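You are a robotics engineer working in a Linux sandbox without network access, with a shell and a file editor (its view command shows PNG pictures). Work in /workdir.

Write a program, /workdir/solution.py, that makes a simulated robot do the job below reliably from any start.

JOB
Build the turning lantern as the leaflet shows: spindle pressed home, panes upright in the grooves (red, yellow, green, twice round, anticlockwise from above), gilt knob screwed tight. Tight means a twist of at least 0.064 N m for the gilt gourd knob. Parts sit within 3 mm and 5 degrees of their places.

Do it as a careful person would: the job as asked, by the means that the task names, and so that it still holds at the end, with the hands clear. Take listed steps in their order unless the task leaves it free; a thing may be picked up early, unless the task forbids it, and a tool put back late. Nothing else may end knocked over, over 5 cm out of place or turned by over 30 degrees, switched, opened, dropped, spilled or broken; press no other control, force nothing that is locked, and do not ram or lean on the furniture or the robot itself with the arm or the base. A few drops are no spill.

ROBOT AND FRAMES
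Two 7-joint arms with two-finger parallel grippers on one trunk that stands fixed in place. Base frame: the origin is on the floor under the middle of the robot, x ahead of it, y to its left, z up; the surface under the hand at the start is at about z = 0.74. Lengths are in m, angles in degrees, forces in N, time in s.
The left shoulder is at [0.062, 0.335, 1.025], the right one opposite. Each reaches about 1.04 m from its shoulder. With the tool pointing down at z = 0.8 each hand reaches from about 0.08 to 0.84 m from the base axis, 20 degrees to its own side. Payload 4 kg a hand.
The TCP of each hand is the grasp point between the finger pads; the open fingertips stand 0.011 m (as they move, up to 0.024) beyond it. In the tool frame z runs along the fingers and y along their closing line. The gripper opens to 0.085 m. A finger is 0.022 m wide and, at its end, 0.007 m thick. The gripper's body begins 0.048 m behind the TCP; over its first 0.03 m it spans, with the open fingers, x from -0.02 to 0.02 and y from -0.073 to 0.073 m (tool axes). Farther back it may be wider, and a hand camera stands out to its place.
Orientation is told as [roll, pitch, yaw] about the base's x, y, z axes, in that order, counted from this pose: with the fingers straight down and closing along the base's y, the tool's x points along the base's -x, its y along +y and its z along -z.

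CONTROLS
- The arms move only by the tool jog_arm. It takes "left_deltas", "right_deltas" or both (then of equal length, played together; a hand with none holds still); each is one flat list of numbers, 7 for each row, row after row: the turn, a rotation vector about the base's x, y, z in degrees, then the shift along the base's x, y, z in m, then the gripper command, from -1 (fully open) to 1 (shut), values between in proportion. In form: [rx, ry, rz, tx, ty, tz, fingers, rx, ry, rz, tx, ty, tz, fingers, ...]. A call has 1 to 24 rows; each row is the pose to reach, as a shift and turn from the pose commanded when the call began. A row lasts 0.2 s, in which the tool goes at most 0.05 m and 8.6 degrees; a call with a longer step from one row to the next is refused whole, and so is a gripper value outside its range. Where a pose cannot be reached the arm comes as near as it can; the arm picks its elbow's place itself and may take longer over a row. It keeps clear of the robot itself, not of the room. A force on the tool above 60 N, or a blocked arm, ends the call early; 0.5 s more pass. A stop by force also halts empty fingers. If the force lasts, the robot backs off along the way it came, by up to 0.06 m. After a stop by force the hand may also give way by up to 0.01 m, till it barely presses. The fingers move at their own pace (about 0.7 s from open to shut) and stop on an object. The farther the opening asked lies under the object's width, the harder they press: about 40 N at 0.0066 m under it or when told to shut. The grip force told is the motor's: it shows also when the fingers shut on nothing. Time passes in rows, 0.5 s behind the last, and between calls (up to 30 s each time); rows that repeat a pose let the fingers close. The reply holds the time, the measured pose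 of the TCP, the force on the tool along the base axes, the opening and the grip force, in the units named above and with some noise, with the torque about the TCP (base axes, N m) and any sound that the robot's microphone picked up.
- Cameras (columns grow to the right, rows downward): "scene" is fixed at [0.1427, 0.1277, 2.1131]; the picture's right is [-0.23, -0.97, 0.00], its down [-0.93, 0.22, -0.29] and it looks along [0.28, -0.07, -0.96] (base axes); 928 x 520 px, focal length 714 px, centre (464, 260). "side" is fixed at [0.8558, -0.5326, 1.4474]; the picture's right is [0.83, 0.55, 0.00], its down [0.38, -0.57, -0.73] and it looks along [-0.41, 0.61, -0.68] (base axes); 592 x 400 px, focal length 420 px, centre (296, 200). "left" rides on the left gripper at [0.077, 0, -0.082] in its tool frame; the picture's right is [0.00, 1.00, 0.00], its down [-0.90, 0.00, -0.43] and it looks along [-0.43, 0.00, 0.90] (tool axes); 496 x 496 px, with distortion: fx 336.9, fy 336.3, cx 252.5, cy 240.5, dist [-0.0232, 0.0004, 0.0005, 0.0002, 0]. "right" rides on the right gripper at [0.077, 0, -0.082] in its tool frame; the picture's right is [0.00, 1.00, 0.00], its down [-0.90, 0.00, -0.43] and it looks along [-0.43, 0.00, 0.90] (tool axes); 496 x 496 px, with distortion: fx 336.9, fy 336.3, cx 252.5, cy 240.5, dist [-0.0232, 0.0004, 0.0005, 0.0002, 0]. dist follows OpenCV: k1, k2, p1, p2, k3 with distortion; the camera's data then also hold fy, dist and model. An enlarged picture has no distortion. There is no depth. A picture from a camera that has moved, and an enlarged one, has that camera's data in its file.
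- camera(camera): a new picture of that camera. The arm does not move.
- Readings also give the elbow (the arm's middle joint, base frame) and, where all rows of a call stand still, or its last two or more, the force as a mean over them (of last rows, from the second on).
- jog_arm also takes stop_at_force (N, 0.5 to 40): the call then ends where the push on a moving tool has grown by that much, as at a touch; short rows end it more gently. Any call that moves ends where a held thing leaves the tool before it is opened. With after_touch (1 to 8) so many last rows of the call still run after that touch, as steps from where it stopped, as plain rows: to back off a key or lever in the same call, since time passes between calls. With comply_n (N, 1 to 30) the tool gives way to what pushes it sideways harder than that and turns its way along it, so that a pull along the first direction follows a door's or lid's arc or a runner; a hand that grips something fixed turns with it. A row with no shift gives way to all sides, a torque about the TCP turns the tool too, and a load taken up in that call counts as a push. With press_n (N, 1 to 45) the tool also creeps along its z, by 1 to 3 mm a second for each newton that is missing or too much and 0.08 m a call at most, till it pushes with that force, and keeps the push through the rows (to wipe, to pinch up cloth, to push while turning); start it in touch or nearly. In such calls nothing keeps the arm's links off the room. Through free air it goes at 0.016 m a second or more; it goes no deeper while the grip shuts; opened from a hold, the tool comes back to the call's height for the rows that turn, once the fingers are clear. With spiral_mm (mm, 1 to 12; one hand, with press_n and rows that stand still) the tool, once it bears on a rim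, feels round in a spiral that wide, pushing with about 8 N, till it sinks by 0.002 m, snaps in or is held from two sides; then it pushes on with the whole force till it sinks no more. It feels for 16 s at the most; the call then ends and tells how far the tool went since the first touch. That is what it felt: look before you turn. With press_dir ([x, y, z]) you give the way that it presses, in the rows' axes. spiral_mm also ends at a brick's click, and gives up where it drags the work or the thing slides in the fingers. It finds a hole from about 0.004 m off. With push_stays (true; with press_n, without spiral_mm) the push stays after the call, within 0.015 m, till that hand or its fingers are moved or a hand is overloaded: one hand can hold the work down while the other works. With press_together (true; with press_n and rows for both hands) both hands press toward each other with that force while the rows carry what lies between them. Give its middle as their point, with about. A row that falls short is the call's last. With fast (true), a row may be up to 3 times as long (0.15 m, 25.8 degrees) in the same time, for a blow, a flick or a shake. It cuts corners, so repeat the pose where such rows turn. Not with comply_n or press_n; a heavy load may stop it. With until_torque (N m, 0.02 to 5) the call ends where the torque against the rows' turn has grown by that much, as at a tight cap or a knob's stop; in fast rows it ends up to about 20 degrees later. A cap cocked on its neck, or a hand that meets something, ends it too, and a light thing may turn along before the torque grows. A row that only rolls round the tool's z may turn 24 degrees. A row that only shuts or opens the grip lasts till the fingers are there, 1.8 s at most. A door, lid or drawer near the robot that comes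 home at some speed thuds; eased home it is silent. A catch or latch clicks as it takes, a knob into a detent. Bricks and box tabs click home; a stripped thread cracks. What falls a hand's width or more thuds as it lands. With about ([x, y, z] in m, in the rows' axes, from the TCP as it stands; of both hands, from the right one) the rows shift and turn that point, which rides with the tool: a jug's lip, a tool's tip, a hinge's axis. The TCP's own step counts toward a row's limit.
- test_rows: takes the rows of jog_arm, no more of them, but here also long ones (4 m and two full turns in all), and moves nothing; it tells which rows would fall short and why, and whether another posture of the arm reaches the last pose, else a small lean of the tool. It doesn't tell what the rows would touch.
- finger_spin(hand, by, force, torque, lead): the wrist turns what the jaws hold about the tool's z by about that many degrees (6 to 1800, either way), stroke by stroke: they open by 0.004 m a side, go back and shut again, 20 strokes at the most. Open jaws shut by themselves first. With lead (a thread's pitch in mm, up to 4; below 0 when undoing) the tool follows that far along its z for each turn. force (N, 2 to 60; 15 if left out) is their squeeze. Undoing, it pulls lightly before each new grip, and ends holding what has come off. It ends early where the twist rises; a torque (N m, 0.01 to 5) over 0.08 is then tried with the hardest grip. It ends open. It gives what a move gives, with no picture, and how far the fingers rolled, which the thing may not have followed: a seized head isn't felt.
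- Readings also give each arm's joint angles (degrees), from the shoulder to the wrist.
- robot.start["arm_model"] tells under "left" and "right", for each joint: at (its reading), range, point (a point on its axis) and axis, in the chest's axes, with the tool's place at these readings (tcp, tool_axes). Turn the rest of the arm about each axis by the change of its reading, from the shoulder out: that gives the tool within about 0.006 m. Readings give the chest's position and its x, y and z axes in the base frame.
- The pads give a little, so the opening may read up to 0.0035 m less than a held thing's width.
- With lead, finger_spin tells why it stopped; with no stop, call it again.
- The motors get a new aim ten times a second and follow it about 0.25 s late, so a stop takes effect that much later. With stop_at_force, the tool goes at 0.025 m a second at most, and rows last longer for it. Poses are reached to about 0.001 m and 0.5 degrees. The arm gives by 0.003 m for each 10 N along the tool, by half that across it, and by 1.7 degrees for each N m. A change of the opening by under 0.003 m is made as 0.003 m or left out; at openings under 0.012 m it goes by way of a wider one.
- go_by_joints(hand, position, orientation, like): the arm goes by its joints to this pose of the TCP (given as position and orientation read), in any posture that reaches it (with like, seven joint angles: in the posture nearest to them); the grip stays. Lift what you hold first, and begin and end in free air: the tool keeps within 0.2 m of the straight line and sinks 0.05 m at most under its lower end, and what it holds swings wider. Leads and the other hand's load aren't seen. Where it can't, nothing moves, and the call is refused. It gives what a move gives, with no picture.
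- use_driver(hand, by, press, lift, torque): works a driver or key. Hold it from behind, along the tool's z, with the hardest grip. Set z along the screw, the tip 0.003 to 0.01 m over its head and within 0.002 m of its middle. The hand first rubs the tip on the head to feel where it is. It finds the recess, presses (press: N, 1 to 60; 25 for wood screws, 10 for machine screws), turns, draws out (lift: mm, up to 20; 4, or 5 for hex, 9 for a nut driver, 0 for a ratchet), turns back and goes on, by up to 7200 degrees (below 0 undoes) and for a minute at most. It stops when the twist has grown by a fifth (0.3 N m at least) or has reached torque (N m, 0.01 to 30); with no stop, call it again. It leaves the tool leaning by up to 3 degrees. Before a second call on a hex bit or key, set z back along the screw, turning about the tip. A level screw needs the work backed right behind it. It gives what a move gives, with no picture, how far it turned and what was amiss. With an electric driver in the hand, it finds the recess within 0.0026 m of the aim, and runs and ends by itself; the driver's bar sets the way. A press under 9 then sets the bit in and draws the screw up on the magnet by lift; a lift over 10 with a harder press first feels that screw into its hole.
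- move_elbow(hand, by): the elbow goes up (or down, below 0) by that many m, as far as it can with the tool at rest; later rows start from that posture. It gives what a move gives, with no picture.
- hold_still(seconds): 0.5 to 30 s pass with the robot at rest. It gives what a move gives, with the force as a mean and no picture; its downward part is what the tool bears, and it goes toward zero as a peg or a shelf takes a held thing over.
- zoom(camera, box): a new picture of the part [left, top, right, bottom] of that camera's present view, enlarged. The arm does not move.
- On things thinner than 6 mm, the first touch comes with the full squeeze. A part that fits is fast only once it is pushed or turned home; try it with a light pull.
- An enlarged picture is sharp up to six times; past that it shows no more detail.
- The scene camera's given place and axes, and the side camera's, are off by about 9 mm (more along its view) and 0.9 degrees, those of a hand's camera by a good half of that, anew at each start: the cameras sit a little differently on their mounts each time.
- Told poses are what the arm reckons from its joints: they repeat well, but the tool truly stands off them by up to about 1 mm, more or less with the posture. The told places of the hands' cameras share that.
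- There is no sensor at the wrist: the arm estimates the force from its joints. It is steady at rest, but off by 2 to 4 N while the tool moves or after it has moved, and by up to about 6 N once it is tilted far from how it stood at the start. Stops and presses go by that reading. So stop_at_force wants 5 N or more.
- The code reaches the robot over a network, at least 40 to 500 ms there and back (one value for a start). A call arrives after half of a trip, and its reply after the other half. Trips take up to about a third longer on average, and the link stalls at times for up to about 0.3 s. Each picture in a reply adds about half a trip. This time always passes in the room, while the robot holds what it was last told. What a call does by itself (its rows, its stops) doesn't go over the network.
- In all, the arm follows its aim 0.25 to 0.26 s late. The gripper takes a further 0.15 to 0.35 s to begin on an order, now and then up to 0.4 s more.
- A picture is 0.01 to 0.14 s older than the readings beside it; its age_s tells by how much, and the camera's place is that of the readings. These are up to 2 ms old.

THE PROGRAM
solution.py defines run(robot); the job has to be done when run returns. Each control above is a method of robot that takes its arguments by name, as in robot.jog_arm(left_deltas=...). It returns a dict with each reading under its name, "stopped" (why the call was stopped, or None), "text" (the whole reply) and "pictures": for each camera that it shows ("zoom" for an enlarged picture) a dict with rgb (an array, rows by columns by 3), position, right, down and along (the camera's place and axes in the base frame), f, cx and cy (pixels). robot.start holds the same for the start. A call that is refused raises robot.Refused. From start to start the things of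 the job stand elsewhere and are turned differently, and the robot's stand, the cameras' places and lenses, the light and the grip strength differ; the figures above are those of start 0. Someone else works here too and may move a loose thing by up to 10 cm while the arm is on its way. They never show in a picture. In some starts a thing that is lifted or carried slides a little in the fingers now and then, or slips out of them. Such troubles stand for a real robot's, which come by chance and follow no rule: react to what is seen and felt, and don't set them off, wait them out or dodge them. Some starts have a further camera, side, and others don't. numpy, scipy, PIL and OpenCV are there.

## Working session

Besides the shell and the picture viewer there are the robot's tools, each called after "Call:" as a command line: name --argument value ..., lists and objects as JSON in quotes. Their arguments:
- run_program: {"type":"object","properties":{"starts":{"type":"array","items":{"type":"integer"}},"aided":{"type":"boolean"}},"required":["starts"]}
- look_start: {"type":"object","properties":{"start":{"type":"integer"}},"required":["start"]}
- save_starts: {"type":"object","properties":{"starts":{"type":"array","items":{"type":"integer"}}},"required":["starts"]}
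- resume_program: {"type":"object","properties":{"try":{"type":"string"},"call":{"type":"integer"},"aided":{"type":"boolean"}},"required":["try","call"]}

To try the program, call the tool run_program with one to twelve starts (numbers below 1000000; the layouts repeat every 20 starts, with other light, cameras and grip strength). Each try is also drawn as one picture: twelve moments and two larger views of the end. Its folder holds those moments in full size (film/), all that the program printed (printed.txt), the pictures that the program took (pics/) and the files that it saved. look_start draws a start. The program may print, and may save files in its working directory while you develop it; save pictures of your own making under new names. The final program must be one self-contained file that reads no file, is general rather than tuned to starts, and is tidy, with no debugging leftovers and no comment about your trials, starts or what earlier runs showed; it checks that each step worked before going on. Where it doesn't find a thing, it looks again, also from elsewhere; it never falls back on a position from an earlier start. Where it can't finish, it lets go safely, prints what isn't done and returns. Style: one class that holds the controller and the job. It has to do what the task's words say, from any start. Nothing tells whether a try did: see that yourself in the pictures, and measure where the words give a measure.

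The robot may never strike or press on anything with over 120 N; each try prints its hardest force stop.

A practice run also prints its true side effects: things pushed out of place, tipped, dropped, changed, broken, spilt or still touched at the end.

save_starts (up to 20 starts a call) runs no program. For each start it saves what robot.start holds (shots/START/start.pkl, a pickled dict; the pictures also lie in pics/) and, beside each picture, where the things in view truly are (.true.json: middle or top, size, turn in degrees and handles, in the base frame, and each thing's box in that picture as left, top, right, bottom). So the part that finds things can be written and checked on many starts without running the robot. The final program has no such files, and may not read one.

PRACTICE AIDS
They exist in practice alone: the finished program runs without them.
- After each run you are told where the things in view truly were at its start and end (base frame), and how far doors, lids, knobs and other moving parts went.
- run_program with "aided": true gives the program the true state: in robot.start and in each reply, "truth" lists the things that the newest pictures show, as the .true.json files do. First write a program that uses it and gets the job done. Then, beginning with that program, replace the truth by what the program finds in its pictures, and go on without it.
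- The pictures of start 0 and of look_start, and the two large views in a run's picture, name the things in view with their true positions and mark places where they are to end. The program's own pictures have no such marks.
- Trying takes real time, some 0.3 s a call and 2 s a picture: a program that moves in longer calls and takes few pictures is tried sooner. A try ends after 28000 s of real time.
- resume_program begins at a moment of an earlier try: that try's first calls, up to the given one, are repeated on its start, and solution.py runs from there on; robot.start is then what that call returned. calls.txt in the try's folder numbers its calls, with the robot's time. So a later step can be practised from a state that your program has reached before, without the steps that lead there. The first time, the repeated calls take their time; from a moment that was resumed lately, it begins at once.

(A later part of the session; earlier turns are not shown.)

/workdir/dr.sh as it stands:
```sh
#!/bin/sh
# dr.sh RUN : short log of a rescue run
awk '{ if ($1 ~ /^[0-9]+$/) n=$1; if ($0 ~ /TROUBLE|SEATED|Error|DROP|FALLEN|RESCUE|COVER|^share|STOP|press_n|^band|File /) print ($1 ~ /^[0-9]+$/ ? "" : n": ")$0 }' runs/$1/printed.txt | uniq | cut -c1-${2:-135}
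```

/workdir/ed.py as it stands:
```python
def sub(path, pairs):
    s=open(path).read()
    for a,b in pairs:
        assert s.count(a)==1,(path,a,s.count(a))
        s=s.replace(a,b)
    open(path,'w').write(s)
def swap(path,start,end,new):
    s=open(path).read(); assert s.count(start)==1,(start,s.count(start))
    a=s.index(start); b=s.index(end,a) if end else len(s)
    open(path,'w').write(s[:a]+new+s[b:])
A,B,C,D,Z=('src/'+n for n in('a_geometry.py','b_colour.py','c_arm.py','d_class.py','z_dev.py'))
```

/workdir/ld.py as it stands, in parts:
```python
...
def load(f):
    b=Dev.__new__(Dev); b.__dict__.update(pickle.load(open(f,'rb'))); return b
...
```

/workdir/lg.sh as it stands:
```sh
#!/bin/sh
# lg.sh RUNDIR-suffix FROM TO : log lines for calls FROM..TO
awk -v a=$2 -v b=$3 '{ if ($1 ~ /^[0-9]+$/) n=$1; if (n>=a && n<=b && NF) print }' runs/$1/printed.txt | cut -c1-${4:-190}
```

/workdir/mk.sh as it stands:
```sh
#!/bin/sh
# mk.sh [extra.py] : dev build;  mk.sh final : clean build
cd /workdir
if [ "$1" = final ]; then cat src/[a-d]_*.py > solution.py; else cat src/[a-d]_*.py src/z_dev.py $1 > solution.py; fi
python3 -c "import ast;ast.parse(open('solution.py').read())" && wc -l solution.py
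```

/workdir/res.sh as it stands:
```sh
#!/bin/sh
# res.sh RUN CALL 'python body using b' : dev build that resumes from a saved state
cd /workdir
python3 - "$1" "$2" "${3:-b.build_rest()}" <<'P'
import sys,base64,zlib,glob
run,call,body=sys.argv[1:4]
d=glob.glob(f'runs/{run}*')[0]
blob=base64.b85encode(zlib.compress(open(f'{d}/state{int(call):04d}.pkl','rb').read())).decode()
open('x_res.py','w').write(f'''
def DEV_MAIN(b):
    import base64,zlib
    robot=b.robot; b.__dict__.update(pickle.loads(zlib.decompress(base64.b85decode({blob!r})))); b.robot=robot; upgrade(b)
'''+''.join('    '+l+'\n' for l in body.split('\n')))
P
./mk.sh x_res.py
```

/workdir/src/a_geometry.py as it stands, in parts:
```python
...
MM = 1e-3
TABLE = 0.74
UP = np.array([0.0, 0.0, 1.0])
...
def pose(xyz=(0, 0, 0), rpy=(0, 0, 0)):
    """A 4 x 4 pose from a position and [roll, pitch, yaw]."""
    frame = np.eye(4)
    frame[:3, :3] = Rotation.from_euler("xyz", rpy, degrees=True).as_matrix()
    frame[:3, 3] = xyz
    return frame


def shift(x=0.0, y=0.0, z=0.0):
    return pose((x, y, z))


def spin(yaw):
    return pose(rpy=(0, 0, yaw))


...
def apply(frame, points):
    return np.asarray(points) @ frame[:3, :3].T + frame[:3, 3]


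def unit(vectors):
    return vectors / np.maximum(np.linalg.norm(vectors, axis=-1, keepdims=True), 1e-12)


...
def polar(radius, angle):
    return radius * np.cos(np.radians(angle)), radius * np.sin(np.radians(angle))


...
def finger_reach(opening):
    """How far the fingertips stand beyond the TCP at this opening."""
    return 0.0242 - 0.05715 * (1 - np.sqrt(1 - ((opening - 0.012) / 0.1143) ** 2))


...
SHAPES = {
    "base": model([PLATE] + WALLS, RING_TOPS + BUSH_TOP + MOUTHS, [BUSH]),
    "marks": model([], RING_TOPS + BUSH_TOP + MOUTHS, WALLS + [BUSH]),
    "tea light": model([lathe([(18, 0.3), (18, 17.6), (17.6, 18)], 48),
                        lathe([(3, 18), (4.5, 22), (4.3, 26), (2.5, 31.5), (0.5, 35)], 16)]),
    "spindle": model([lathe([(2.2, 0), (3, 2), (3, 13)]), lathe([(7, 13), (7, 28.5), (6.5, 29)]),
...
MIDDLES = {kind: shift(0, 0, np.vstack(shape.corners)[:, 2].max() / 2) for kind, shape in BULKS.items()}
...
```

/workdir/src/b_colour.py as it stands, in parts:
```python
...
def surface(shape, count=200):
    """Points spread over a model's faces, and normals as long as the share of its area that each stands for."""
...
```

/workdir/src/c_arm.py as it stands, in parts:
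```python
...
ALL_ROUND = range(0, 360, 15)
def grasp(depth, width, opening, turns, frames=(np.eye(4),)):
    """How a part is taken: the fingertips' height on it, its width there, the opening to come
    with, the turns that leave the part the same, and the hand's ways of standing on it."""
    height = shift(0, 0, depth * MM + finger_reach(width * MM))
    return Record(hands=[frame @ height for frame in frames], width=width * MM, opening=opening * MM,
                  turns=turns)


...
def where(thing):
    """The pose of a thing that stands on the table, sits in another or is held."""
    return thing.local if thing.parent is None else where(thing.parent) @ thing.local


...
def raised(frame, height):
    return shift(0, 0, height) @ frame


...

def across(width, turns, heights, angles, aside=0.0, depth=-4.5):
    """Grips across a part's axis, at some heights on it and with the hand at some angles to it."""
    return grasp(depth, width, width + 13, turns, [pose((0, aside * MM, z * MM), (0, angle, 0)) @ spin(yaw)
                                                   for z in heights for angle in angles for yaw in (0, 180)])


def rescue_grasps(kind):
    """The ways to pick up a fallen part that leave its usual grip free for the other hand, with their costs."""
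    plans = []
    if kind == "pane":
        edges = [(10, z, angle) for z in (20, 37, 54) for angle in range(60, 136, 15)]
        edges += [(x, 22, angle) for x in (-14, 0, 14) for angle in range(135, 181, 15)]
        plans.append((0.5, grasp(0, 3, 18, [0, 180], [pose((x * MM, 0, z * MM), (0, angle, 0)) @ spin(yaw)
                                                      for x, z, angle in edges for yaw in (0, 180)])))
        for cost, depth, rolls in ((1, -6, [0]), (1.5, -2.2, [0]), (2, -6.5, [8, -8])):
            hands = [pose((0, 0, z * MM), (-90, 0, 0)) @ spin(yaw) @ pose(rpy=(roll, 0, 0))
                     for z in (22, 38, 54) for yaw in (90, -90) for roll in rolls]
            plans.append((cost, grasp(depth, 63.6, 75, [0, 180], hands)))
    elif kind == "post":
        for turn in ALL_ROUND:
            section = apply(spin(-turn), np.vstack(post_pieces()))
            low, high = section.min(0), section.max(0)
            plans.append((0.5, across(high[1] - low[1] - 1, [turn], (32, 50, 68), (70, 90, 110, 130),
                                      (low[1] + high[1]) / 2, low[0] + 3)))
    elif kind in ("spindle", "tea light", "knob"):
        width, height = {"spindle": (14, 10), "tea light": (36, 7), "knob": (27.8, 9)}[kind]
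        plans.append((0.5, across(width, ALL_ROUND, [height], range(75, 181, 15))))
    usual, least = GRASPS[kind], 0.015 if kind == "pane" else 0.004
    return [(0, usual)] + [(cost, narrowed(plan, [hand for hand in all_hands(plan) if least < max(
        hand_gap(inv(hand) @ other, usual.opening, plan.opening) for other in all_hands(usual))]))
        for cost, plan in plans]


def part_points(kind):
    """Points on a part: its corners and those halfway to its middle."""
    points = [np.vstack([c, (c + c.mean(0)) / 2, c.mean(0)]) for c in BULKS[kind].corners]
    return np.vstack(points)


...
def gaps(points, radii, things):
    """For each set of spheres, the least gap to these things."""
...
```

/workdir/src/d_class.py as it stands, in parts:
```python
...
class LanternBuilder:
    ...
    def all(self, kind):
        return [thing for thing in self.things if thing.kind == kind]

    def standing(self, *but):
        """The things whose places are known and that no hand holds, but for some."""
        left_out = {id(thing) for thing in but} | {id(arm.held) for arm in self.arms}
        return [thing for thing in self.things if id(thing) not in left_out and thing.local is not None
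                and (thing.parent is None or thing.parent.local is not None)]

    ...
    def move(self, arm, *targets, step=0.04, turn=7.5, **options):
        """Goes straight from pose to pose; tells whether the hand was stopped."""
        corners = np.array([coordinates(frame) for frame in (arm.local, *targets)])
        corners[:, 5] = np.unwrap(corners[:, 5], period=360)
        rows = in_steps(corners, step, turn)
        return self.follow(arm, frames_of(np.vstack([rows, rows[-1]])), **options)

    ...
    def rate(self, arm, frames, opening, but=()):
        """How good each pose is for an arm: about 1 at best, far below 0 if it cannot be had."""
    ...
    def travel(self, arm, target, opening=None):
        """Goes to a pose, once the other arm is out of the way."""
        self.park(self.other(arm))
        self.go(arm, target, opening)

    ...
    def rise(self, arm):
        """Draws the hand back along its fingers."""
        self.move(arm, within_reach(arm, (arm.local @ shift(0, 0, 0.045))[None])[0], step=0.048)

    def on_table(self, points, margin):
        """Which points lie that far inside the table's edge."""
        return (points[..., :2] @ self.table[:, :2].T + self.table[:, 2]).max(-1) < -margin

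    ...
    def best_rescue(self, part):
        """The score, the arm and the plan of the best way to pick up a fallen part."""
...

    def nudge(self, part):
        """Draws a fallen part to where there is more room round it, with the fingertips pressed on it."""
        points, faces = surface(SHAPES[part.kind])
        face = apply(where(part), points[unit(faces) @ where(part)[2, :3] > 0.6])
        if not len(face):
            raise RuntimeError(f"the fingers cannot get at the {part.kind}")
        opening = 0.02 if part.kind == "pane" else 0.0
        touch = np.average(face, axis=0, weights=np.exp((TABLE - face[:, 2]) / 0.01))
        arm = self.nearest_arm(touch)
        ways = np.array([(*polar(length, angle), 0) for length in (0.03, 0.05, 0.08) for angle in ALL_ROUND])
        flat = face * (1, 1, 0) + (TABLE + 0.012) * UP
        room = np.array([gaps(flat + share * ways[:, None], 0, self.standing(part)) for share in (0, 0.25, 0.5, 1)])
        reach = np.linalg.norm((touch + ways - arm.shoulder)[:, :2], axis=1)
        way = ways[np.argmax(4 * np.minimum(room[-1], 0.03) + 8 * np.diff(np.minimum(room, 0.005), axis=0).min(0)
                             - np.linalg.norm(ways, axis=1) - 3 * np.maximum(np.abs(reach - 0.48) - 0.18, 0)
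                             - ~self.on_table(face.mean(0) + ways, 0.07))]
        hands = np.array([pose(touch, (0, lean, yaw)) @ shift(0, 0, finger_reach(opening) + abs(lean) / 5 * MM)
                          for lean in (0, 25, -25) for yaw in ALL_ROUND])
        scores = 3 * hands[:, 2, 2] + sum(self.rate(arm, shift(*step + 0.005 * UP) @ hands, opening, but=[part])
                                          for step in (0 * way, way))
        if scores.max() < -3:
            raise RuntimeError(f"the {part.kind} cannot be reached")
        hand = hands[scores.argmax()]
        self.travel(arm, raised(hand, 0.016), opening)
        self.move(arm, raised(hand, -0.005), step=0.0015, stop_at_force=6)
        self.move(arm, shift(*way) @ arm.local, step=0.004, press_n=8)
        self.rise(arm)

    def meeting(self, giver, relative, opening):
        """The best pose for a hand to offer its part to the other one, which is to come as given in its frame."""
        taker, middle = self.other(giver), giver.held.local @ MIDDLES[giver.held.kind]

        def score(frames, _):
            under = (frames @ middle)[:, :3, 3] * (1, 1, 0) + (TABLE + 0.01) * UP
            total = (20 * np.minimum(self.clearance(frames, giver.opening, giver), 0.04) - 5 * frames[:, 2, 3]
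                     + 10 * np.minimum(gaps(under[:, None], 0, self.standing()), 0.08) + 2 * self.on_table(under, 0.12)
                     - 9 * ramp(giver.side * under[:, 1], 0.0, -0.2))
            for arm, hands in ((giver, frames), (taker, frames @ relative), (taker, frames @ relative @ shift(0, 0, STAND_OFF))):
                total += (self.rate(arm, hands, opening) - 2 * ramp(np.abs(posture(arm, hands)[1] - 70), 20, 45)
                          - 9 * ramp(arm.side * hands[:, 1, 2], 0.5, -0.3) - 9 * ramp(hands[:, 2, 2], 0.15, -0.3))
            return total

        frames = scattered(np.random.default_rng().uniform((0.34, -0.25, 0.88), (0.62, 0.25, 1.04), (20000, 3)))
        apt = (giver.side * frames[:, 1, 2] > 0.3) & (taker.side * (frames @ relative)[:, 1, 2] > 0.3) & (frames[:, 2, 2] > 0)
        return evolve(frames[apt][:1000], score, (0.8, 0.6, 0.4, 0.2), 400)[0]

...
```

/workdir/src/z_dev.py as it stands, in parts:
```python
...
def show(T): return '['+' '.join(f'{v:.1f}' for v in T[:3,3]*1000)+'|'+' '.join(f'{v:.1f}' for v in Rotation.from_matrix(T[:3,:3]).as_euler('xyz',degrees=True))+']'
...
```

```bash
cd /workdir && python3 - <<'P'
from ed import *
swap(D,'    def nudge(self, part):','    def meeting(self','''    def room_gained(self, points, ways, part):
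        """How much it is worth to shift a fallen part, given by points on it, in each of these ways."""
        flat = points[::4] * (1, 1, 0) + (TABLE + 0.012) * UP
        room = np.array([gaps((flat + share * ways[:, None]).reshape(-1, 1, 3), 0, self.standing(part))
                         for share in (0, 0.25, 0.5, 1)]).reshape(4, len(ways), -1)
        middles = points.mean(0) + ways
        reach = np.min([np.linalg.norm((middles - arm.shoulder)[:, :2], axis=1) for arm in self.arms], axis=0)
        return (2 * np.minimum(room[-1].min(1), 0.03) + 4 * np.minimum(room[-1], 0.03).mean(1)
                + 8 * np.diff(np.minimum(room.min(2), 0.005), axis=0).min(0) - np.linalg.norm(ways, axis=1) / 2
                - 3 * np.maximum(np.abs(reach - 0.48) - 0.18, 0) - ~self.on_table(middles, 0.07))

    def nudge(self, part):
        """Shifts a fallen part to where it has more room: a pane under the fingertips, others by a push from behind."""
        points = apply(where(part), surface(SHAPES[part.kind])[0])
        ways = np.array([(*polar(length, angle), 0) for length in (0.03, 0.055, 0.09) for angle in ALL_ROUND])
        worth, flat = self.room_gained(points, ways, part), part.kind == "pane"
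        opening, options = 0.02 * flat, []
        for way, gain in zip(ways, worth):
            if gain > np.median(worth):
                start = press_point(points) if flat else push_point(points, unit(way))
                way = way + 0.02 * unit(way) * (not flat)
                hands = np.array([pose(start, (0, lean, yaw)) @ shift(0, 0, finger_reach(opening) + abs(lean) / 5 * MM)
                                  for lean in (0, 25, -25) for yaw in range(0, 360, 30)])
                for arm in self.arms:
                    scores = 3 * hands[:, 2, 2] + np.min([
                        self.rate(arm, shift(*share * way + 0.005 * flat * UP) @ hands, opening, but=[part] * (flat or share > 0))
                        for share in (0, 0.5, 1)], axis=0)
                    options.append((scores.max() + 20 * gain * (scores.max() > -3), arm, hands[scores.argmax()], way))
        score, arm, hand, way = max(options, key=lambda option: option[0], default=(-9, None, None, None))
        if score < -5:
            raise RuntimeError(f"the {part.kind} cannot be reached")
        self.travel(arm, raised(hand, 0.016), opening)
        self.move(arm, raised(hand, -0.005 * flat), step=0.0015, stop_at_force=6)
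        self.move(arm, shift(*way) @ arm.local, step=0.004, **{"press_n" if flat else "stop_at_force": 8})
        self.rise(arm)

''')
sub(C,[('''def part_points(kind):''','''def press_point(points):
    """Where to press on a flat part that is given by points on it: towards its lower end, if it leans."""
    return np.average(points, axis=0, weights=np.exp((TABLE - points[:, 2]) / 0.01)) + 1.5 * MM * UP


def push_point(points, way):
    """Where fingertips start that are to push a part through its middle: behind it, and low."""
    offsets = points - points.mean(0)
    aside = np.abs(offsets @ np.cross(UP, way))
    line = aside < aside.min() + 0.01
    behind = points.mean(0) + way * ((offsets[line] @ way).min() - 0.02)
    return np.array([*behind[:2], max(points[line, 2].min(), TABLE) + 0.003])


def part_points(kind):'''),
('''def across(width, turns, heights, angles, aside=0.0, depth=-4.5):
    """Grips across a part's axis, at some heights on it and with the hand at some angles to it."""
    return grasp(depth, width, width + 13, turns, [pose((0, aside * MM, z * MM), (0, angle, 0)) @ spin(yaw)
                                                   for z in heights for angle in angles for yaw in (0, 180)])
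''','''def across(width, turns, stands, depth):
    """Grips across a part's axis; a stand is a point (mm) and the angle between the hand and that axis."""
    return grasp(depth, width, width + 13, turns, [pose(np.multiply(point, MM), (0, angle, 0)) @ spin(yaw)
                                                   for point, angle in stands for yaw in (0, 180)])
'''),
('''            plans.append((0.5, across(high[1] - low[1] - 1, [turn], (32, 50, 68), (70, 90, 110, 130),
                                      (low[1] + high[1]) / 2, low[0] + 3)))
''','''            stands = [((low[0] + 2.5 + abs(angle - 90) / 5.5, (low[1] + high[1]) / 2, z), angle)
                      for z in (32, 50, 68) for angle in range(50, 131, 20)]
            plans.append((0.5, across(high[1] - low[1] - 1, [turn], stands, 0)))
'''),
('''        plans.append((0.5, across(width, ALL_ROUND, [height], range(75, 181, 15))))''',
 '''        plans.append((0.5, across(width, ALL_ROUND, [((0, 0, height), angle) for angle in range(75, 181, 15)], -4.5)))''')])
P
./mk.sh && cat ld.py && ls runs/027_start43 | grep -v '^fit' | head -60; ./dr.sh 027_start43
```

```text
2126 solution.py
import pickle,sys,importlib.util,numpy as np
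spec=importlib.util.spec_from_file_location('solution','/workdir/solution.py'); S=importlib.util.module_from_spec(spec); sys.modules['solution']=S; spec.loader.exec_module(S)
globals().update({k:v for k,v in S.__dict__.items() if not k.startswith('__')})
def load(f):
    b=Dev.__new__(Dev); b.__dict__.update(pickle.load(open(f,'rb'))); return b
np.set_printoptions(precision=3,suppress=True,linewidth=170)
import json,glob,cv2
def pv(run,name,arm,opening=0.04):
    d=glob.glob(f'runs/{run}*')[0]; j=json.load(open(f'{d}/pics/{name}_zoom.json'))
    fr=pose(j['position']); fr[:3,:3]=Rotation.from_matrix(np.transpose([j[k] for k in('right','down','along')])).as_matrix()
    hand=fr@inv(CAMERA)
    v=Record(rgb=cv2.imread(f'{d}/pics/{name}_zoom.png')[...,::-1].copy(),frame=hand@arm.mount,f=j['f'],hand=hand,cache={},centre=np.array([j['cx'],j['cy']]),covers=[(fingers(opening),hand)])
    v.tint=table_tint(v,arm.tint); return v
def fitrec(d,n):
    """the saved inputs of fit n of run folder d"""
    r=pickle.load(open(f'{d}/fit{n:03d}.pkl','rb'))
    for v in r.views:
        v.rgb=picsum(d)[v.rgb]; v.rgb=cv2.imread(v.rgb)[...,::-1].copy(); v.cache={}; v.covers=[(fingers(v.opening),v.hand)]
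    r.others=[(SHAPES[k],p) for k,p in r.others]
    return r
_ps={}
def picsum(d):
    if d not in _ps: _ps[d]={int(cv2.imread(f).sum(dtype=np.int64)):f for f in glob.glob(f'{d}/pics/*zoom.png')}
    return _ps[d]
def tune(make,p,steps,cases,rounds=3):
    """coordinate search over model parameters; cases: (views,guess,spread,axes,others)"""
    def score(p):
        sh=make(p); return np.mean([refine(v,sh,g,np.array(s,float)*(MM,MM,MM,1,1,1),g if a is None else a,o,np.zeros(6)).support for v,g,s,a,o in cases])
    best=score(p); print('start',round(best,3))
    for r in range(rounds):
        for k in steps:
            for d in (1,-1,2,-2):
                q=dict(p); q[k]=round(p[k]+d*steps[k]/2**r,3); sc=score(q)
                if sc>best+1e-3: best,p=sc,q
        print(round(best,3),p)
    return p
def views_of(f):
    V=pickle.load(open(f,'rb'))
    for v in V: v.cache={}; v.covers=[(fingers(v.opening),v.hand)]
    return V
def rectify(v,frame,k=4):
    x,z=np.meshgrid(np.arange(-36,36,1/k),np.arange(112,-4,-1/k))
    return sampled(v,v.rgb,apply(frame,np.dstack([x,0*x,z])*MM))[...,::-1]
calls.txt
cover1.jpg
cover10.jpg
cover11.jpg
cover12.jpg
cover13.jpg
cover14.jpg
cover15.jpg
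cover16.jpg
cover17.jpg
cover18.jpg
cover19.jpg
cover2.jpg
cover3.jpg
cover4.jpg
cover5.jpg
cover6.jpg
cover7.jpg
cover8.jpg
cover9.jpg
film
film.png
pics
printed.txt
solution.py
state0116.pkl
state0125.pkl
state0137.pkl
state0163.pkl
state0174.pkl
state0186.pkl
state0212.pkl
state0222.pkl
state0234.pkl
state0260.pkl
state0270.pkl
state0281.pkl
state0291.pkl
state0303.pkl
state0315.pkl
state0324.pkl
state0336.pkl
state0348.pkl
state0360.pkl
state0376.pkl
state0392.pkl
state0408.pkl
state0424.pkl
state0440.pkl
state0441.pkl
state0453.pkl
state0465.pkl
state0477.pkl
state0493.pkl
state0509.pkl
views1.pkl
views10.pkl
views11.pkl
views12.pkl
views13.pkl
 123  267.1 DEV DROP post -150 -50 60 5 8
 125  271.1 TROUBLE the post slipped out of the fingers @ lose < follow < move < lift < fetch < install < install
135: share 1.33
 137  296.3 COVER [489.0 287.7 752.2|-57.3 -85.7 -75.8]
 137  296.3 FALLEN True post None [491.0 289.0 755.9|-50.8 -80.0 -82.8]
 137  296.3 RESCUE 1.66 left w22.9  [17.4 0.0 68.0|180.0 -90.0 0.0] lean 10
 163  366.5 SEATED post 0
 171  386.6 DEV DROP post -16 0 12 3 -6
 173  389.9 TROUBLE the post slipped out of the fingers @ lose < follow < move < lift < fetch < install < install
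184: share 1.35
 186  416.6 COVER [516.6 329.3 755.1|25.4 -83.7 -31.8]
 186  416.6 FALLEN True post None [517.8 328.4 756.5|5.9 -81.9 -12.8]
 186  416.6 RESCUE 1.63 left w22.9  [16.3 0.0 37.9|0.0 -70.0 180.0] lean 12
 212  488.9 SEATED post 1
 220  510.6 DEV DROP post 25 -25 130 6 3
 222  514.4 TROUBLE the post slipped out of the fingers @ lose < follow < move < lift < fetch < install < install
232: share 1.14
 234  539.8 COVER [655.9 467.5 763.5|169.1 -80.6 70.4]
 234  539.8 FALLEN True post None [656.9 466.0 760.7|-114.4 49.8 -50.0]
 234  539.8 RESCUE 2.22 left w19.7  [-17.2 -9.0 61.0|-180.0 -70.0 -150.0] lean 9
 260  612.5 SEATED post 3
 268  633.1 DEV DROP post -80 -130 140 -8 5
 270  637.5 TROUBLE the post slipped out of the fingers @ lose < follow < move < lift < fetch < install < install
279: share 1.28
 281  657.4 COVER [632.0 48.9 749.6|89.8 -89.8 50.0]
 281  657.4 FALLEN True post None [633.1 47.9 745.0|-106.4 89.7 -147.3]
 281  657.4 RESCUE -9.06 left w22.1  [-19.8 4.9 32.0|-165.0 90.0 0.0] lean 15
 288  688.4 DEV DROP post 10 -20 30 8 0
 290  691.9 TROUBLE the post slipped out of the fingers @ lose < follow < move < lift < fetch < install < install
301: share 1.30
 303  718.1 COVER [632.6 47.8 749.6|123.1 -90.0 16.2]
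 303  718.1 FALLEN True post None [633.2 47.7 745.6|-112.7 89.6 -153.5]
313: share 1.24
 315  757.4 COVER [871.0 382.6 750.9|-95.8 -83.9 167.6]
 315  757.4 FALLEN True post None [873.0 386.5 744.5|88.4 77.5 159.0]
 315  757.4 RESCUE -9.03 left w22.1  [-19.8 4.9 32.0|-165.0 90.0 0.0] lean 15
 315  757.4 RESCUE -7.91 left w22.1  [-19.8 4.9 68.0|-15.0 -90.0 0.0] lean 3
 321  781.4 DEV DROP post 0 20 20 -6 6
 323  784.8 TROUBLE the post slipped out of the fingers @ lose < follow < move < lift < fetch < install < install
334: share 1.30
 336  811.0 COVER [632.7 48.1 749.6|85.7 -89.7 54.0]
 336  811.0 FALLEN True post None [633.0 48.1 744.8|-122.3 89.8 -163.2]
346: share 1.12
 348  849.2 COVER [587.9 320.0 768.5|119.1 -81.0 -120.7]
 348  849.2 FALLEN True post None [582.9 319.7 764.4|101.6 53.5 -81.5]
358: share 1.26
 360  883.4 COVER [870.3 381.1 750.7|-147.9 -88.8 -140.2]
 360  883.4 FALLEN True post None [872.8 386.5 745.1|88.6 76.2 159.3]
 360  883.4 RESCUE -9.08 left w22.9  [-20.2 0.0 68.0|-180.0 90.0 0.0] lean 0
 360  883.4 RESCUE -8.73 left w19.7  [-18.2 9.6 32.0|-30.0 -90.0 0.0] lean 9
 360  883.4 RESCUE -7.91 left w22.1  [-19.8 4.9 68.0|-15.0 -90.0 0.0] lean 1
 360  883.4 RESCUE -9.08 left w22.9  [-20.2 0.0 68.0|-180.0 90.0 0.0] lean 0
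 363  904.7   jog l 9 {'press_n': 8} [656.9 67.6 765.9|0.2 25.4 90.2] w0.0 F [-4.9, -1.4, 8.8] [28, 63, 33, 69, -63, 65, 113] 
374: share 1.31
 376  929.4 COVER [628.8 40.3 750.5|90.4 -82.1 42.4]
 376  929.4 FALLEN True post None [629.6 39.7 746.0|-87.9 76.4 -136.2]
 376  929.4 RESCUE -9.13 left w22.9  [-20.2 0.0 50.0|-180.0 90.0 0.0] lean 14
 378  951.6   jog l 15 {'stop_at_force': 6} [634.2 52.3 777.1|0.2 25.1 75.3] w0.0 F [0.4, 0.6, 2.3] [36, 69, 53, 65, -75, 83, 125] STOP
 379  954.1   jog l 9 {'press_n': 8} [658.0 60.2 765.8|0.3 25.2 75.2] w0.0 F [-4.1, 0.8, 7.8] [32, 72, 52, 58, -75, 84, 123] 
390: share 1.30
 392  978.2 COVER [632.4 41.8 749.9|90.1 -87.4 44.8]
 392  978.2 FALLEN True post None [633.9 40.7 745.1|-90.1 80.2 -135.6]
 392  978.2 RESCUE -9.19 left w22.9  [-20.2 0.0 32.0|-180.0 90.0 0.0] lean 10
 394 1000.9   jog l 15 {'stop_at_force': 6} [638.8 51.9 777.0|-0.2 25.2 74.8] w0.0 F [1.5, 2.0, 0.1] [35, 69, 54, 64, -75, 84, 125] STO
 395 1003.4   jog l 9 {'press_n': 8} [656.9 64.4 765.9|-0.1 25.5 74.8] w0.0 F [-3.3, -0.6, 9.3] [32, 72, 53, 59, -75, 84, 124] 
406: share 1.31
 408 1027.7 COVER [630.5 36.9 750.7|90.0 -79.8 42.1]
 408 1027.7 FALLEN True post None [631.1 36.6 745.9|-87.1 76.3 -135.8]
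 408 1027.7 RESCUE -9.15 left w22.9  [-20.2 0.0 50.0|-180.0 90.0 0.0] lean 14
 410 1050.3   jog l 16 {'stop_at_force': 6} [634.9 49.5 777.3|0.2 25.1 75.3] w0.0 F [-0.2, 1.1, 1.7] [36, 69, 53, 64, -74, 83, 124] STO
 411 1052.8   jog l 9 {'press_n': 8} [653.0 62.1 765.9|0.2 25.2 75.2] w0.0 F [-2.3, 0.6, 6.9] [32, 71, 52, 60, -74, 84, 124] 
422: share 1.30
 424 1077.0 COVER [628.5 38.7 750.5|89.7 -82.8 42.1]
 424 1077.0 FALLEN True post None [630.3 36.4 745.4|-91.7 67.3 -140.1]
 424 1077.0 RESCUE -9.22 left w22.1  [-19.8 -4.9 50.0|165.0 90.0 0.0] lean 8
 426 1099.9   jog l 15 {'stop_at_force': 6} [636.1 47.6 777.0|0.2 25.1 75.0] w0.0 F [1.3, 1.4, 0.1] [37, 70, 56, 64, -77, 85, 125] STOP
 427 1102.4   jog l 9 {'press_n': 8} [653.3 59.6 765.9|0.2 25.0 74.9] w0.0 F [-3.6, 0.5, 8.1] [34, 72, 55, 59, -77, 85, 124] 
438: share 1.27
 440 1126.7 COVER [623.1 43.7 751.6|-28.4 -89.7 -17.1]
 440 1126.7 FALLEN True post None [629.7 36.2 746.7|-88.7 60.4 -135.3]
 440 1126.7 TROUBLE the fingers cannot get at the post @ rescue < fetch < install < install
451: share 1.28
 453 1166.2 COVER [629.6 38.1 750.7|88.4 -81.7 46.8]
 453 1166.2 FALLEN True post None [630.0 36.2 746.4|-89.5 60.5 -135.8]
463: share 1.13
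 465 1204.8 COVER [587.5 320.2 768.1|129.5 -77.1 -131.6]
 465 1204.8 FALLEN True post None [579.1 320.8 761.5|107.8 53.0 -77.8]
475: share 1.26
 477 1239.3 COVER [870.2 381.3 750.8|-92.2 -82.0 163.9]
 477 1239.3 FALLEN True post None [873.2 386.8 743.9|88.4 76.5 159.0]
 477 1239.3 RESCUE -9.08 left w22.1  [-19.8 -4.9 50.0|165.0 90.0 0.0] lean 15
 477 1239.3 RESCUE -8.78 left w19.7  [-17.2 9.0 25.0|180.0 -70.0 150.0] lean 11
 477 1239.3 RESCUE -7.91 left w22.1  [-19.8 4.9 68.0|-15.0 -90.0 0.0] lean 2
 477 1239.3 RESCUE -9.08 left w22.1  [-19.8 -4.9 50.0|165.0 90.0 0.0] lean 15
 479 1258.1   jog l 15 {'stop_at_force': 6} [632.9 49.6 776.7|-0.1 25.1 90.1] w0.0 F [1.0, -0.1, 1.1] [36, 63, 46, 75, -72, 70, 116] ST
 480 1260.6   jog l 9 {'press_n': 8} [657.4 57.1 765.8|0.0 25.3 90.1] w0.0 F [-3.4, 1.0, 6.5] [33, 66, 45, 69, -72, 72, 114] 
491: share 1.31
 493 1284.8 COVER [632.2 35.9 750.1|88.3 -86.6 41.5]
 493 1284.8 FALLEN True post None [632.9 35.7 746.2|-90.8 68.2 -141.6]
 493 1284.8 RESCUE -9.16 left w22.1  [-19.8 -4.9 32.0|165.0 90.0 0.0] lean 7
 495 1307.4   jog l 15 {'stop_at_force': 6} [638.4 46.7 777.1|0.1 24.9 75.1] w0.0 F [0.4, 1.5, 2.1] [37, 70, 57, 63, -77, 85, 124] STOP
 496 1309.9   jog l 9 {'press_n': 8} [656.6 59.7 765.9|0.2 25.1 75.0] w0.0 F [-3.9, 0.3, 8.1] [33, 73, 56, 58, -77, 86, 124] 
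507: share 1.31
 509 1334.1 COVER [632.3 37.5 750.5|89.9 -82.1 43.2]
 509 1334.1 FALLEN True post None [633.6 36.3 744.3|89.8 84.8 42.5]
 509 1334.1 RESCUE -9.23 left w22.1  [-19.8 4.9 32.0|-165.0 90.0 0.0] lean 10
 511 1356.3   jog l 15 {'stop_at_force': 6} [633.1 49.6 776.9|0.1 25.0 90.0] w0.0 F [1.2, 2.2, 1.4] [41, 68, 59, 75, -82, 79, 118] STOP
 512 1358.8   jog l 9 {'press_n': 8} [657.7 56.1 765.7|0.2 25.2 89.9] w0.0 F [-3.7, 0.5, 7.1] [37, 71, 58, 68, -82, 80, 116] 
521:   File "solution.py", line 2087, in run
521:   File "solution.py", line 2108, in DEV_MAIN
521:   File "solution.py", line 2058, in complete
521:   File "solution.py", line 2048, in persist
521:   File "solution.py", line 1965, in persist
521:   File "solution.py", line 2045, in logged
521:   File "solution.py", line 2042, in install
521:   File "solution.py", line 1943, in install
521:   File "solution.py", line 1740, in fetch
521:   File "solution.py", line 1635, in rescue
521:   File "solution.py", line 1346, in seek
521:   File "solution.py", line 2073, in find_fallen
521:     r=super().find_fallen(part,place); s.log('FALLEN',r,part.kind,part.colour,show(where(part)@MIDDLES[part.kind]) if r else place
521:   File "solution.py", line 1374, in find_fallen
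521:   File "solution.py", line 2034, in look
521:   File "solution.py", line 1131, in look
521:   File "solution.py", line 2013, in call
521:     if s.n>s.limit: raise KeyError('dev limit')
521: KeyError: 'dev limit'
```

```bash
cd /workdir && cat > t.py <<'P'
from ld import *
import time
b=load('runs/027_start43/state0360.pkl')
class R:
    class Refused(Exception): pass
b.robot=R()
b.travel=lambda arm,t,o=None:(print('travel',arm.name,show(t),o),setattr(arm,'local',t))
b.move=lambda arm,*t,**k:(print('move',show(t[-1]),k),setattr(arm,'local',t[-1]))
b.rise=lambda arm:None
print('base',show(where(b.base)),'roof',show(where(b.roof)),'rack',show(where(b.all('post rack')[0])))
for p in b.all('post'):
    if p.fallen:
        print('---',show(where(p)),show(where(p)@MIDDLES['post']))
        t=time.process_time(); b.best_rescue(p); print(time.process_time()-t)
        t=time.process_time()
        try: b.nudge(p)
        except RuntimeError as e: print(e)
        print(time.process_time()-t)
P
python3 t.py
```

```text
base [550.5 -21.9 740.0|0.0 0.0 101.8] roof [436.0 352.0 740.0|0.0 0.0 56.0] rack [640.4 307.8 740.0|0.0 0.0 -12.0]
--- [578.1 95.6 745.0|-122.3 89.8 -163.2] [633.0 48.1 744.8|-122.3 89.8 -163.2]
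 360  883.4 RESCUE -9.07 left w22.1  [-21.5 5.3 59.8|180.0 70.0 -15.0] lean 25
0.30214756499999984
travel right [695.5 -14.7 782.9|0.0 0.0 150.0] 0.0
move [695.5 -14.7 766.9|0.0 0.0 150.0] {'step': 0.0015, 'stop_at_force': 6}
move [660.2 20.7 766.9|0.0 0.0 150.0] {'step': 0.004, 'stop_at_force': 8}
1.246230309
--- [654.9 318.6 773.1|101.6 53.5 -81.5] [582.9 319.7 764.4|101.6 53.5 -81.5]
 360  883.4 RESCUE -0.83 right w18.3  [-16.4 13.2 83.5|0.0 -50.0 -45.0] lean 48
0.2708202150000001
travel left [587.0 362.9 803.7|0.0 25.0 120.0] 0.0
move [587.0 362.9 787.7|0.0 25.0 120.0] {'step': 0.0015, 'stop_at_force': 6}
move [558.6 256.6 787.7|0.0 25.0 120.0] {'step': 0.004, 'stop_at_force': 8}
1.1546658239999998
--- [848.7 318.1 744.7|88.6 76.2 159.3] [872.8 386.5 745.1|88.6 76.2 159.3]
 360  883.4 RESCUE -7.91 left w22.1  [-19.4 4.8 68.0|-15.0 -90.0 0.0] lean 1
0.17405027900000025
travel left [892.2 382.5 785.2|0.0 25.0 150.0] 0.0
move [892.2 382.5 769.2|0.0 25.0 150.0] {'step': 0.0015, 'stop_at_force': 6}
move [786.0 411.0 769.2|0.0 25.0 150.0] {'step': 0.004, 'stop_at_force': 8}
0.3454250819999998
```

```bash
cd /workdir && sed -n 355,364p runs/027_start43/calls.txt | cut -c1-120; ./res.sh 027_start43 360 "b.limit=600; b.complete('post')"
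```

```text
355 875.9 s zoom
356 879.8 s jog_arm
357 880.0 s zoom
358 883.4 s jog_arm
359 883.6 s zoom
360 885.3 s zoom
361 898.4 s jog_arm
362 902.2 s jog_arm
363 904.7 s jog_arm
364 905.9 s jog_arm
2131 solution.py
```

Call:
resume_program --try "027_start43" --call 360

```text
start 43: the program ran to its end; ended at 1636 s after 241 calls; force stops 0; side effects: none; picture: runs/028_start43/film.png
truly, at the start (base frame, m): lantern base middle [0.62, -0.031, 0.758], turned -108.0 degrees; battery tea light middle [0.676, 0.161, 0.757], turned 159.0 degrees; battery tea light middle [0.461, 0.055, 0.757], turned -71.0 degrees; battery tea light middle [0.403, -0.296, 0.757], turned 113.0 degrees; paper carp wheel middle [0.4, -0.079, 0.768], turned 59.0 degrees; grooved lantern post middle [0.624, 0.37, 0.818], turned -102.0 degrees; grooved lantern post middle [0.612, 0.316, 0.818], turned -102.0 degrees; grooved lantern post middle [0.601, 0.263, 0.818], turned -102.0 degrees; grooved lantern post middle [0.682, 0.357, 0.818], turned -102.0 degrees; grooved lantern post middle [0.671, 0.304, 0.818], turned -102.0 degrees; grooved lantern post middle [0.659, 0.25, 0.818], turned -102.0 degrees; red lantern pane middle [0.552, -0.235, 0.798], turned -93.0 degrees; yellow lantern pane middle [0.548, -0.331, 0.798], turned -93.0 degrees; green lantern pane middle [0.607, -0.237, 0.798], turned -93.0 degrees; red lantern pane middle [0.603, -0.333, 0.798], turned -93.0 degrees; yellow lantern pane middle [0.662, -0.24, 0.798], turned -93.0 degrees
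truly, at the end (base frame, m): lantern base middle [0.551, -0.022, 0.758], turned -108.0 degrees; battery tea light middle [0.529, -0.042, 0.772], turned 144.0 degrees; battery tea light middle [0.544, 0.006, 0.772], turned -17.0 degrees; battery tea light middle [0.58, -0.032, 0.772], turned 172.0 degrees; paper carp wheel middle [0.551, -0.022, 0.829], turned 55.0 degrees; grooved lantern post middle [0.599, -0.077, 0.829], turned -48.0 degrees; grooved lantern post middle [0.479, -0.037, 0.828], turned -168.0 degrees; grooved lantern post middle [0.502, 0.032, 0.828], turned 132.0 degrees; grooved lantern post middle [0.873, 0.387, 0.747], turned 161.0 degrees; grooved lantern post middle [0.575, 0.32, 0.767], turned -70.0 degrees; grooved lantern post middle [0.633, 0.048, 0.747], turned 49.0 degrees; red lantern pane middle [0.552, -0.235, 0.798], turned -93.0 degrees; yellow lantern pane middle [0.548, -0.331, 0.798], turned -93.0 degrees; green lantern pane middle [0.607, -0.237, 0.798], turned -93.0 degrees; red lantern pane middle [0.603, -0.333, 0.798], turned -93.0 degrees; yellow lantern pane middle [0.662, -0.24, 0.798], turned -93.0 degrees
```

```bash
cd /workdir && ./dr.sh 028_start43 170 | head -50; ./lg.sh 028_start43 360 372
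```

```text
370: share 1.31
 372  908.5 COVER [632.8 48.0 749.7|89.0 -89.0 50.9]
 372  908.5 FALLEN True post None [632.9 47.9 744.9|-89.9 89.7 -130.7]
382: share 1.14
 384  948.6 COVER [590.8 319.5 769.3|118.6 -75.9 -120.6]
 384  948.6 FALLEN True post None [582.4 319.8 764.7|102.1 53.5 -81.1]
394: share 1.26
 396  984.6 COVER [871.2 383.7 750.4|-90.9 -83.5 162.6]
 396  984.6 FALLEN True post None [873.3 386.9 743.7|88.1 76.5 158.7]
 396  984.6 RESCUE -9.08 left w22.1  [-21.5 5.3 59.8|180.0 70.0 -15.0] lean 25
 396  984.6 RESCUE 1.40 left w19.7  [-19.7 10.5 23.8|180.0 -70.0 150.0] lean 14
 396  984.6 RESCUE -8.02 left w22.1  [-21.5 5.3 76.2|0.0 -70.0 -15.0] lean 20
 396  984.6 RESCUE 1.40 left w19.7  [-19.7 10.5 23.8|180.0 -70.0 150.0] lean 14
 398 1002.7 TROUBLE the post is not where it was seen @ miss < look_again < take < rescue < fetch < install < install
409: share 1.29
 411 1029.9 COVER [632.9 47.9 749.7|91.0 -89.3 48.4]
 411 1029.9 FALLEN True post None [633.0 48.0 744.7|-112.1 89.9 -152.9]
421: share 1.13
 423 1071.3 COVER [589.9 320.3 769.0|132.8 -77.6 -134.5]
 423 1071.3 FALLEN True post None [580.2 320.5 762.4|106.3 53.2 -78.6]
433: share 1.26
 435 1106.7 COVER [873.4 389.9 750.8|-91.9 -81.8 163.4]
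 435 1106.7 FALLEN True post None [873.5 386.9 743.7|87.9 76.8 158.6]
 435 1106.7 RESCUE -9.08 left w22.9  [-19.7 0.0 68.0|-180.0 90.0 0.0] lean 0
 435 1106.7 RESCUE 1.41 left w19.7  [-19.7 10.5 23.8|180.0 -70.0 150.0] lean 12
 435 1106.7 RESCUE -8.02 left w22.1  [-21.5 5.3 76.2|0.0 -70.0 -15.0] lean 20
 435 1106.7 RESCUE 1.41 left w19.7  [-19.7 10.5 23.8|180.0 -70.0 150.0] lean 12
 437 1124.2 TROUBLE the post is not where it was seen @ miss < look_again < take < rescue < fetch < install < install
448: share 1.31
 450 1151.0 COVER [632.6 48.1 750.0|89.7 -86.8 49.7]
 450 1151.0 FALLEN True post None [633.0 47.9 746.0|-84.9 89.4 -125.8]
460: share 1.12
 462 1193.3 COVER [587.5 320.1 768.4|123.3 -81.9 -124.7]
 462 1193.3 FALLEN True post None [580.8 320.2 763.8|100.0 53.7 -82.4]
472: share 1.25
 474 1228.6 COVER [872.5 388.2 751.2|-91.7 -78.3 163.0]
 474 1228.6 FALLEN True post None [872.8 386.5 744.2|87.9 76.2 158.6]
 474 1228.6 RESCUE -9.03 left w22.1  [-21.5 5.3 59.8|180.0 70.0 -15.0] lean 25
 474 1228.6 RESCUE 1.12 left w22.1  [-21.5 5.3 76.2|0.0 -70.0 -15.0] lean 33
 474 1228.6 RESCUE -7.91 left w22.1  [-19.4 4.8 68.0|-15.0 -90.0 0.0] lean 1
 474 1228.6 RESCUE 1.12 left w22.1  [-21.5 5.3 76.2|0.0 -70.0 -15.0] lean 33
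 476 1246.5 TROUBLE the post is not where it was seen @ miss < look_again < take < rescue < fetch < install < install
487: share 1.29
 489 1273.9 COVER [631.9 48.4 749.6|83.1 -89.8 56.5]
 489 1273.9 FALLEN True post None [632.8 48.0 745.1|-119.9 89.8 -160.7]
499: share 1.16
 501 1314.7 COVER [586.7 320.0 768.5|120.9 -76.9 -122.3]
 501 1314.7 FALLEN True post None [579.1 318.9 766.9|108.8 52.7 -77.2]
511: share 1.25
 513 1351.2 COVER [871.0 382.4 750.0|-93.4 -87.7 165.4]
 360  883.4 INSTALL post
 361  887.5   jog l 5  [624.1 282.5 1010.0|-0.3 0.1 57.3] w85.2 F [0.6, 0.4, -0.1] j3 48 j7 137 
 362  887.5   fit#323 post rack [640.6 307.6 740.0|0.0 0.0 -11.9] step [0.2, -0.1, 0.0, 0.0, 0.0, 0.1] sup 0.85 n500 t0.3
 362  887.5   fit#324 post rack [640.6 307.6 740.0|0.0 0.0 -11.9] step [-1.4, -2.4, 0.0, 0.0, 0.0, -1.9] sup 0.85 n500 t0.2
 362  887.5   fit#325 post [658.7 247.4 746.0|-0.4 0.4 -101.9] step [0.2, 0.2, -0.0, -0.4, 0.4, -0.0] sup 0.03 n369 t0.1
 363  894.0   jog l 22  [587.0 181.7 995.1|0.2 0.0 -143.1] w85.2 F [0.3, 0.1, -0.7] j3 82 j7 -17 
 364  896.7   jog l 10  [572.7 145.7 990.2|0.1 0.0 -84.9] w85.2 F [0.4, 0.7, -1.3] j3 91 j7 -75 
 366  900.5   jog l 13  [677.7 64.1 990.1|0.1 -0.1 -161.8] w85.2 F [-0.8, 1.1, -1.3] j3 72 j7 -31 
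 368  904.6   jog l 14  [649.0 -0.4 990.0|-0.1 -0.1 108.6] w85.2 F [-0.3, -0.1, -0.5] j3 68 j7 50 
 370  908.5   jog l 13  [594.7 21.6 989.9|-0.1 0.3 33.3] w85.2 F [0.5, -0.2, 0.1] j3 69 j7 140 
share 1.31
 372  908.5 COVER [632.8 48.0 749.7|89.0 -89.0 50.9]
 372  908.5   fit#326 post [578.1 95.3 746.3|88.2 -82.9 51.0] step [-3.2, -0.1, 0.1, -0.6, 0.2, -6.0] sup 0.62 n1315 t0.5
bead -0.56
 372  908.5   fit#327 post [576.7 93.6 749.9|-91.4 -47.6 -129.5] step [-0.0, 2.1, 0.2, -0.9, -0.6, 13.4] sup 0.62 n1566 t0.4
bead -0.56
 372  908.5   fit#328 post [577.5 94.7 746.7|-88.9 -46.8 -132.2] step [0.3, 2.6, 0.1, -0.2, 1.4, -15.8] sup 0.63 n1624 t0.5
bead -0.52
 372  908.5   fit#329 post [577.1 93.6 751.0|-89.7 -18.8 -131.0] step [2.0, -1.6, 0.5, 0.2, 0.8, -17.8] sup 0.58 n1832 t0.5
bead -0.49
 372  908.5   fit#330 post [578.8 96.1 748.5|-90.6 22.6 -131.7] step [0.7, 1.8, 0.2, 0.1, 1.4, -6.4] sup 0.52 n1877 t0.5
bead -0.22
 372  908.5   fit#331 post [577.9 95.0 745.7|-90.0 85.7 -131.1] step [3.8, 1.5, 0.2, 0.9, 0.3, 26.7] sup 0.65 n2241 t0.6
bead 0.00
 372  908.5   fit#332 post [578.0 95.3 744.9|-89.9 89.7 -130.7] step [4.9, 0.1, 0.1, 0.7, 0.0, 0.7] sup 0.76 n2382 t0.6
bead 0.00
 372  908.5   fit#333 post [577.9 95.0 745.9|138.8 89.5 98.1] step [3.7, -2.2, 0.2, 0.6, 0.3, -28.6] sup 0.72 n2381 t0.6
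bead 0.00
 372  908.5   fit#334 post [578.0 95.2 746.8|90.1 38.7 49.4] step [1.6, -2.6, 0.2, 0.4, -0.4, -7.6] sup 0.55 n1867 t0.6
bead -0.07
 372  908.5   fit#335 post [575.8 92.6 752.9|94.2 -26.1 48.8] step [-1.6, -1.6, 0.0, 3.9, -0.0, 27.1] sup 0.48 n1816 t0.5
bead -0.45
 372  908.5   fit#336 post [578.1 95.3 745.3|89.9 -30.4 49.2] step [-2.1, -3.8, 0.1, -0.4, -0.6, 1.4] sup 0.66 n1855 t0.5
bead -0.45
 372  908.5   fit#337 post [578.0 95.2 746.2|89.7 -81.8 49.6] step [-2.9, -1.8, 0.1, -0.5, -0.2, 22.8] sup 0.60 n1316 t0.5
bead -0.56
 372  908.5   fit#338 post [691.6 -2.7 744.6|78.8 89.3 -141.9] step [4.9, 0.1, -5.1, 0.6, -0.2, -0.3] sup 0.68 n2390 t0.6
bead 0.00
 372  908.5   fit#339 post [690.4 -4.0 745.3|85.3 75.6 -135.1] step [3.6, 0.3, -5.1, -0.1, -1.3, -16.7] sup 0.57 n2216 t0.6
bead 0.00
 372  908.5   fit#340 post [691.0 -3.7 750.0|89.3 21.7 -130.9] step [0.7, 1.7, -5.3, -0.4, -0.7, 7.3] sup 0.51 n1897 t0.5
bead -0.22
 372  908.5   fit#341 post [692.2 -1.4 742.1|86.1 -19.8 -128.2] step [0.2, -3.1, -4.9, -3.5, 1.3, 18.8] sup 0.54 n1812 t0.5
bead -0.49
 372  908.5   fit#342 post [690.3 -4.1 746.9|88.7 -43.4 -129.6] step [1.1, -2.6, -5.0, -1.0, 0.3, 12.4] sup 0.64 n1722 t0.5
bead -0.49
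 372  908.5   fit#343 post [690.3 -4.2 747.0|89.7 -43.8 -130.6] step [-1.2, -3.0, -5.1, -0.6, -0.2, -17.2] sup 0.66 n1723 t0.4
bead -0.49
 372  908.5   fit#344 post [694.0 -0.0 748.2|-89.0 -63.9 48.5] step [-1.0, 3.4, -5.2, -0.4, 0.6, 25.1] sup 0.61 n1652 t0.4
bead -0.56
 372  908.5   fit#345 post [694.2 0.3 750.1|-88.3 -67.3 47.6] step [3.1, 2.8, -5.2, -0.3, 0.9, -8.3] sup 0.58 n1655 t0.5
bead -0.56
 372  908.5   fit#346 post [691.6 -2.5 744.5|-89.0 -29.1 49.1] step [-2.3, 3.5, -5.0, 0.6, 0.7, -0.1] sup 0.59 n1845 t0.5
bead -0.45
 372  908.5   fit#347 post [691.2 -2.9 744.1|-89.8 -25.5 49.2] step [-0.4, 5.4, -5.0, 0.1, 0.6, -26.5] sup 0.57 n1808 t0.5
bead -0.45
 372  908.5   fit#348 post [694.5 0.5 748.8|-88.4 51.4 50.4] step [3.6, -2.5, -5.2, 1.2, -0.2, 20.4] sup 0.54 n2202 t0.6
bead -0.04
 372  908.5   fit#349 post [691.6 -2.8 745.1|118.2 89.7 -102.6] step [4.2, 2.4, -5.2, 0.6, 0.3, 29.3] sup 0.68 n2376 t0.6
bead 0.00
 372  908.5 FALLEN True post None [632.9 47.9 744.9|-89.9 89.7 -130.7]
```

```bash
cd /workdir && ./lg.sh 028_start43 384 384 150 | grep -v bead | sort -k15 -n -r | head -8;  ./lg.sh 028_start43 397 398 170; cat mont.py
```

```text
 384  948.6   fit#372 post [516.0 323.5 751.9|-77.3 -34.4 -99.2] step [-3.7, 1.5, -4.0, 3.3, 1.9, 12.6] sup 0.45 n1899 t0.4
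 384  948.6   fit#362 post [655.8 318.2 778.1|98.7 25.6 -87.4] step [0.2, -0.3, 6.8, 0.6, 1.8, -13.6] sup 0.47 n1968 t0.3
 384  948.6   fit#369 post [514.4 325.8 758.2|82.0 -32.5 93.7] step [2.6, -5.0, -4.9, 1.2, 1.7, -9.5] sup 0.50 n1910 t0.4
 384  948.6   fit#368 post [513.0 324.5 761.2|80.8 -6.3 89.4] step [3.6, 3.5, -6.0, -2.2, 1.5, -5.9] sup 0.52 n1971 t0.4
 384  948.6   fit#361 post [654.4 318.6 773.8|102.1 53.5 -81.1] step [2.4, -2.6, 8.8, -1.0, 1.5, -11.9] sup 0.60 n2159 t0.4
 384  948.6   fit#360 post [655.7 318.2 775.1|102.8 53.6 -80.7] step [2.8, -0.7, 7.3, -1.1, 1.5, 18.0] sup 0.59 n2173 t0.4
 384  948.6   fit#371 post [522.0 325.0 763.8|-72.5 -61.4 -107.5] step [3.8, -3.9, 3.4, 1.1, 1.3, 15.1] sup 0.37 n1687 t0.3
 384  948.6   fit#370 post [512.8 325.1 760.6|76.9 -56.9 100.6] step [2.4, -4.3, -6.2, 2.0, 1.3, -14.6] sup 0.45 n1731 t0.4
 397 1002.7   jog l 18  [635.7 324.4 827.7|6.2 -12.5 176.6] w33.1 F [0.7, 1.2, 0.9] [20, 69, 66, 57, -58, 97, 33] 
 398 1002.7   fit#404 post [654.5 318.0 773.7|102.3 53.5 -81.6] step [0.1, -0.3, -0.1, 0.6, -0.3, 0.0] sup 0.19 n500 t0.3
 398 1002.7 TROUBLE the post is not where it was seen @ miss < look_again < take < rescue < fetch < install < install
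import sys, cv2, numpy as np
def mont(files, cols, out, scale=1.0):
    ims=[cv2.imread(f) if isinstance(f,str) else f for f in files]
    ims=[cv2.resize(i,None,fx=scale,fy=scale,interpolation=cv2.INTER_AREA if scale<1 else cv2.INTER_CUBIC) for i in ims]
    h=max(i.shape[0] for i in ims); w=max(i.shape[1] for i in ims)
    rows=(len(ims)+cols-1)//cols
    M=np.zeros((rows*h,cols*w,3),np.uint8)
    for k,i in enumerate(ims):
        M[k//cols*h:k//cols*h+i.shape[0],k%cols*w:k%cols*w+i.shape[1]]=i
    cv2.imwrite(out,M)
if __name__=='__main__':
    mont(sys.argv[4:],int(sys.argv[2]),sys.argv[1],float(sys.argv[3]))
```

```bash
cd /workdir && d=runs/028_start43; python3 mont.py v/m.png 3 0.9 $d/fit361[a-e].jpg $d/fit404a.jpg; python3 -c "
import cv2;print(cv2.imread('v/m.png').shape)"
```

```text
(892, 1338, 3)
```

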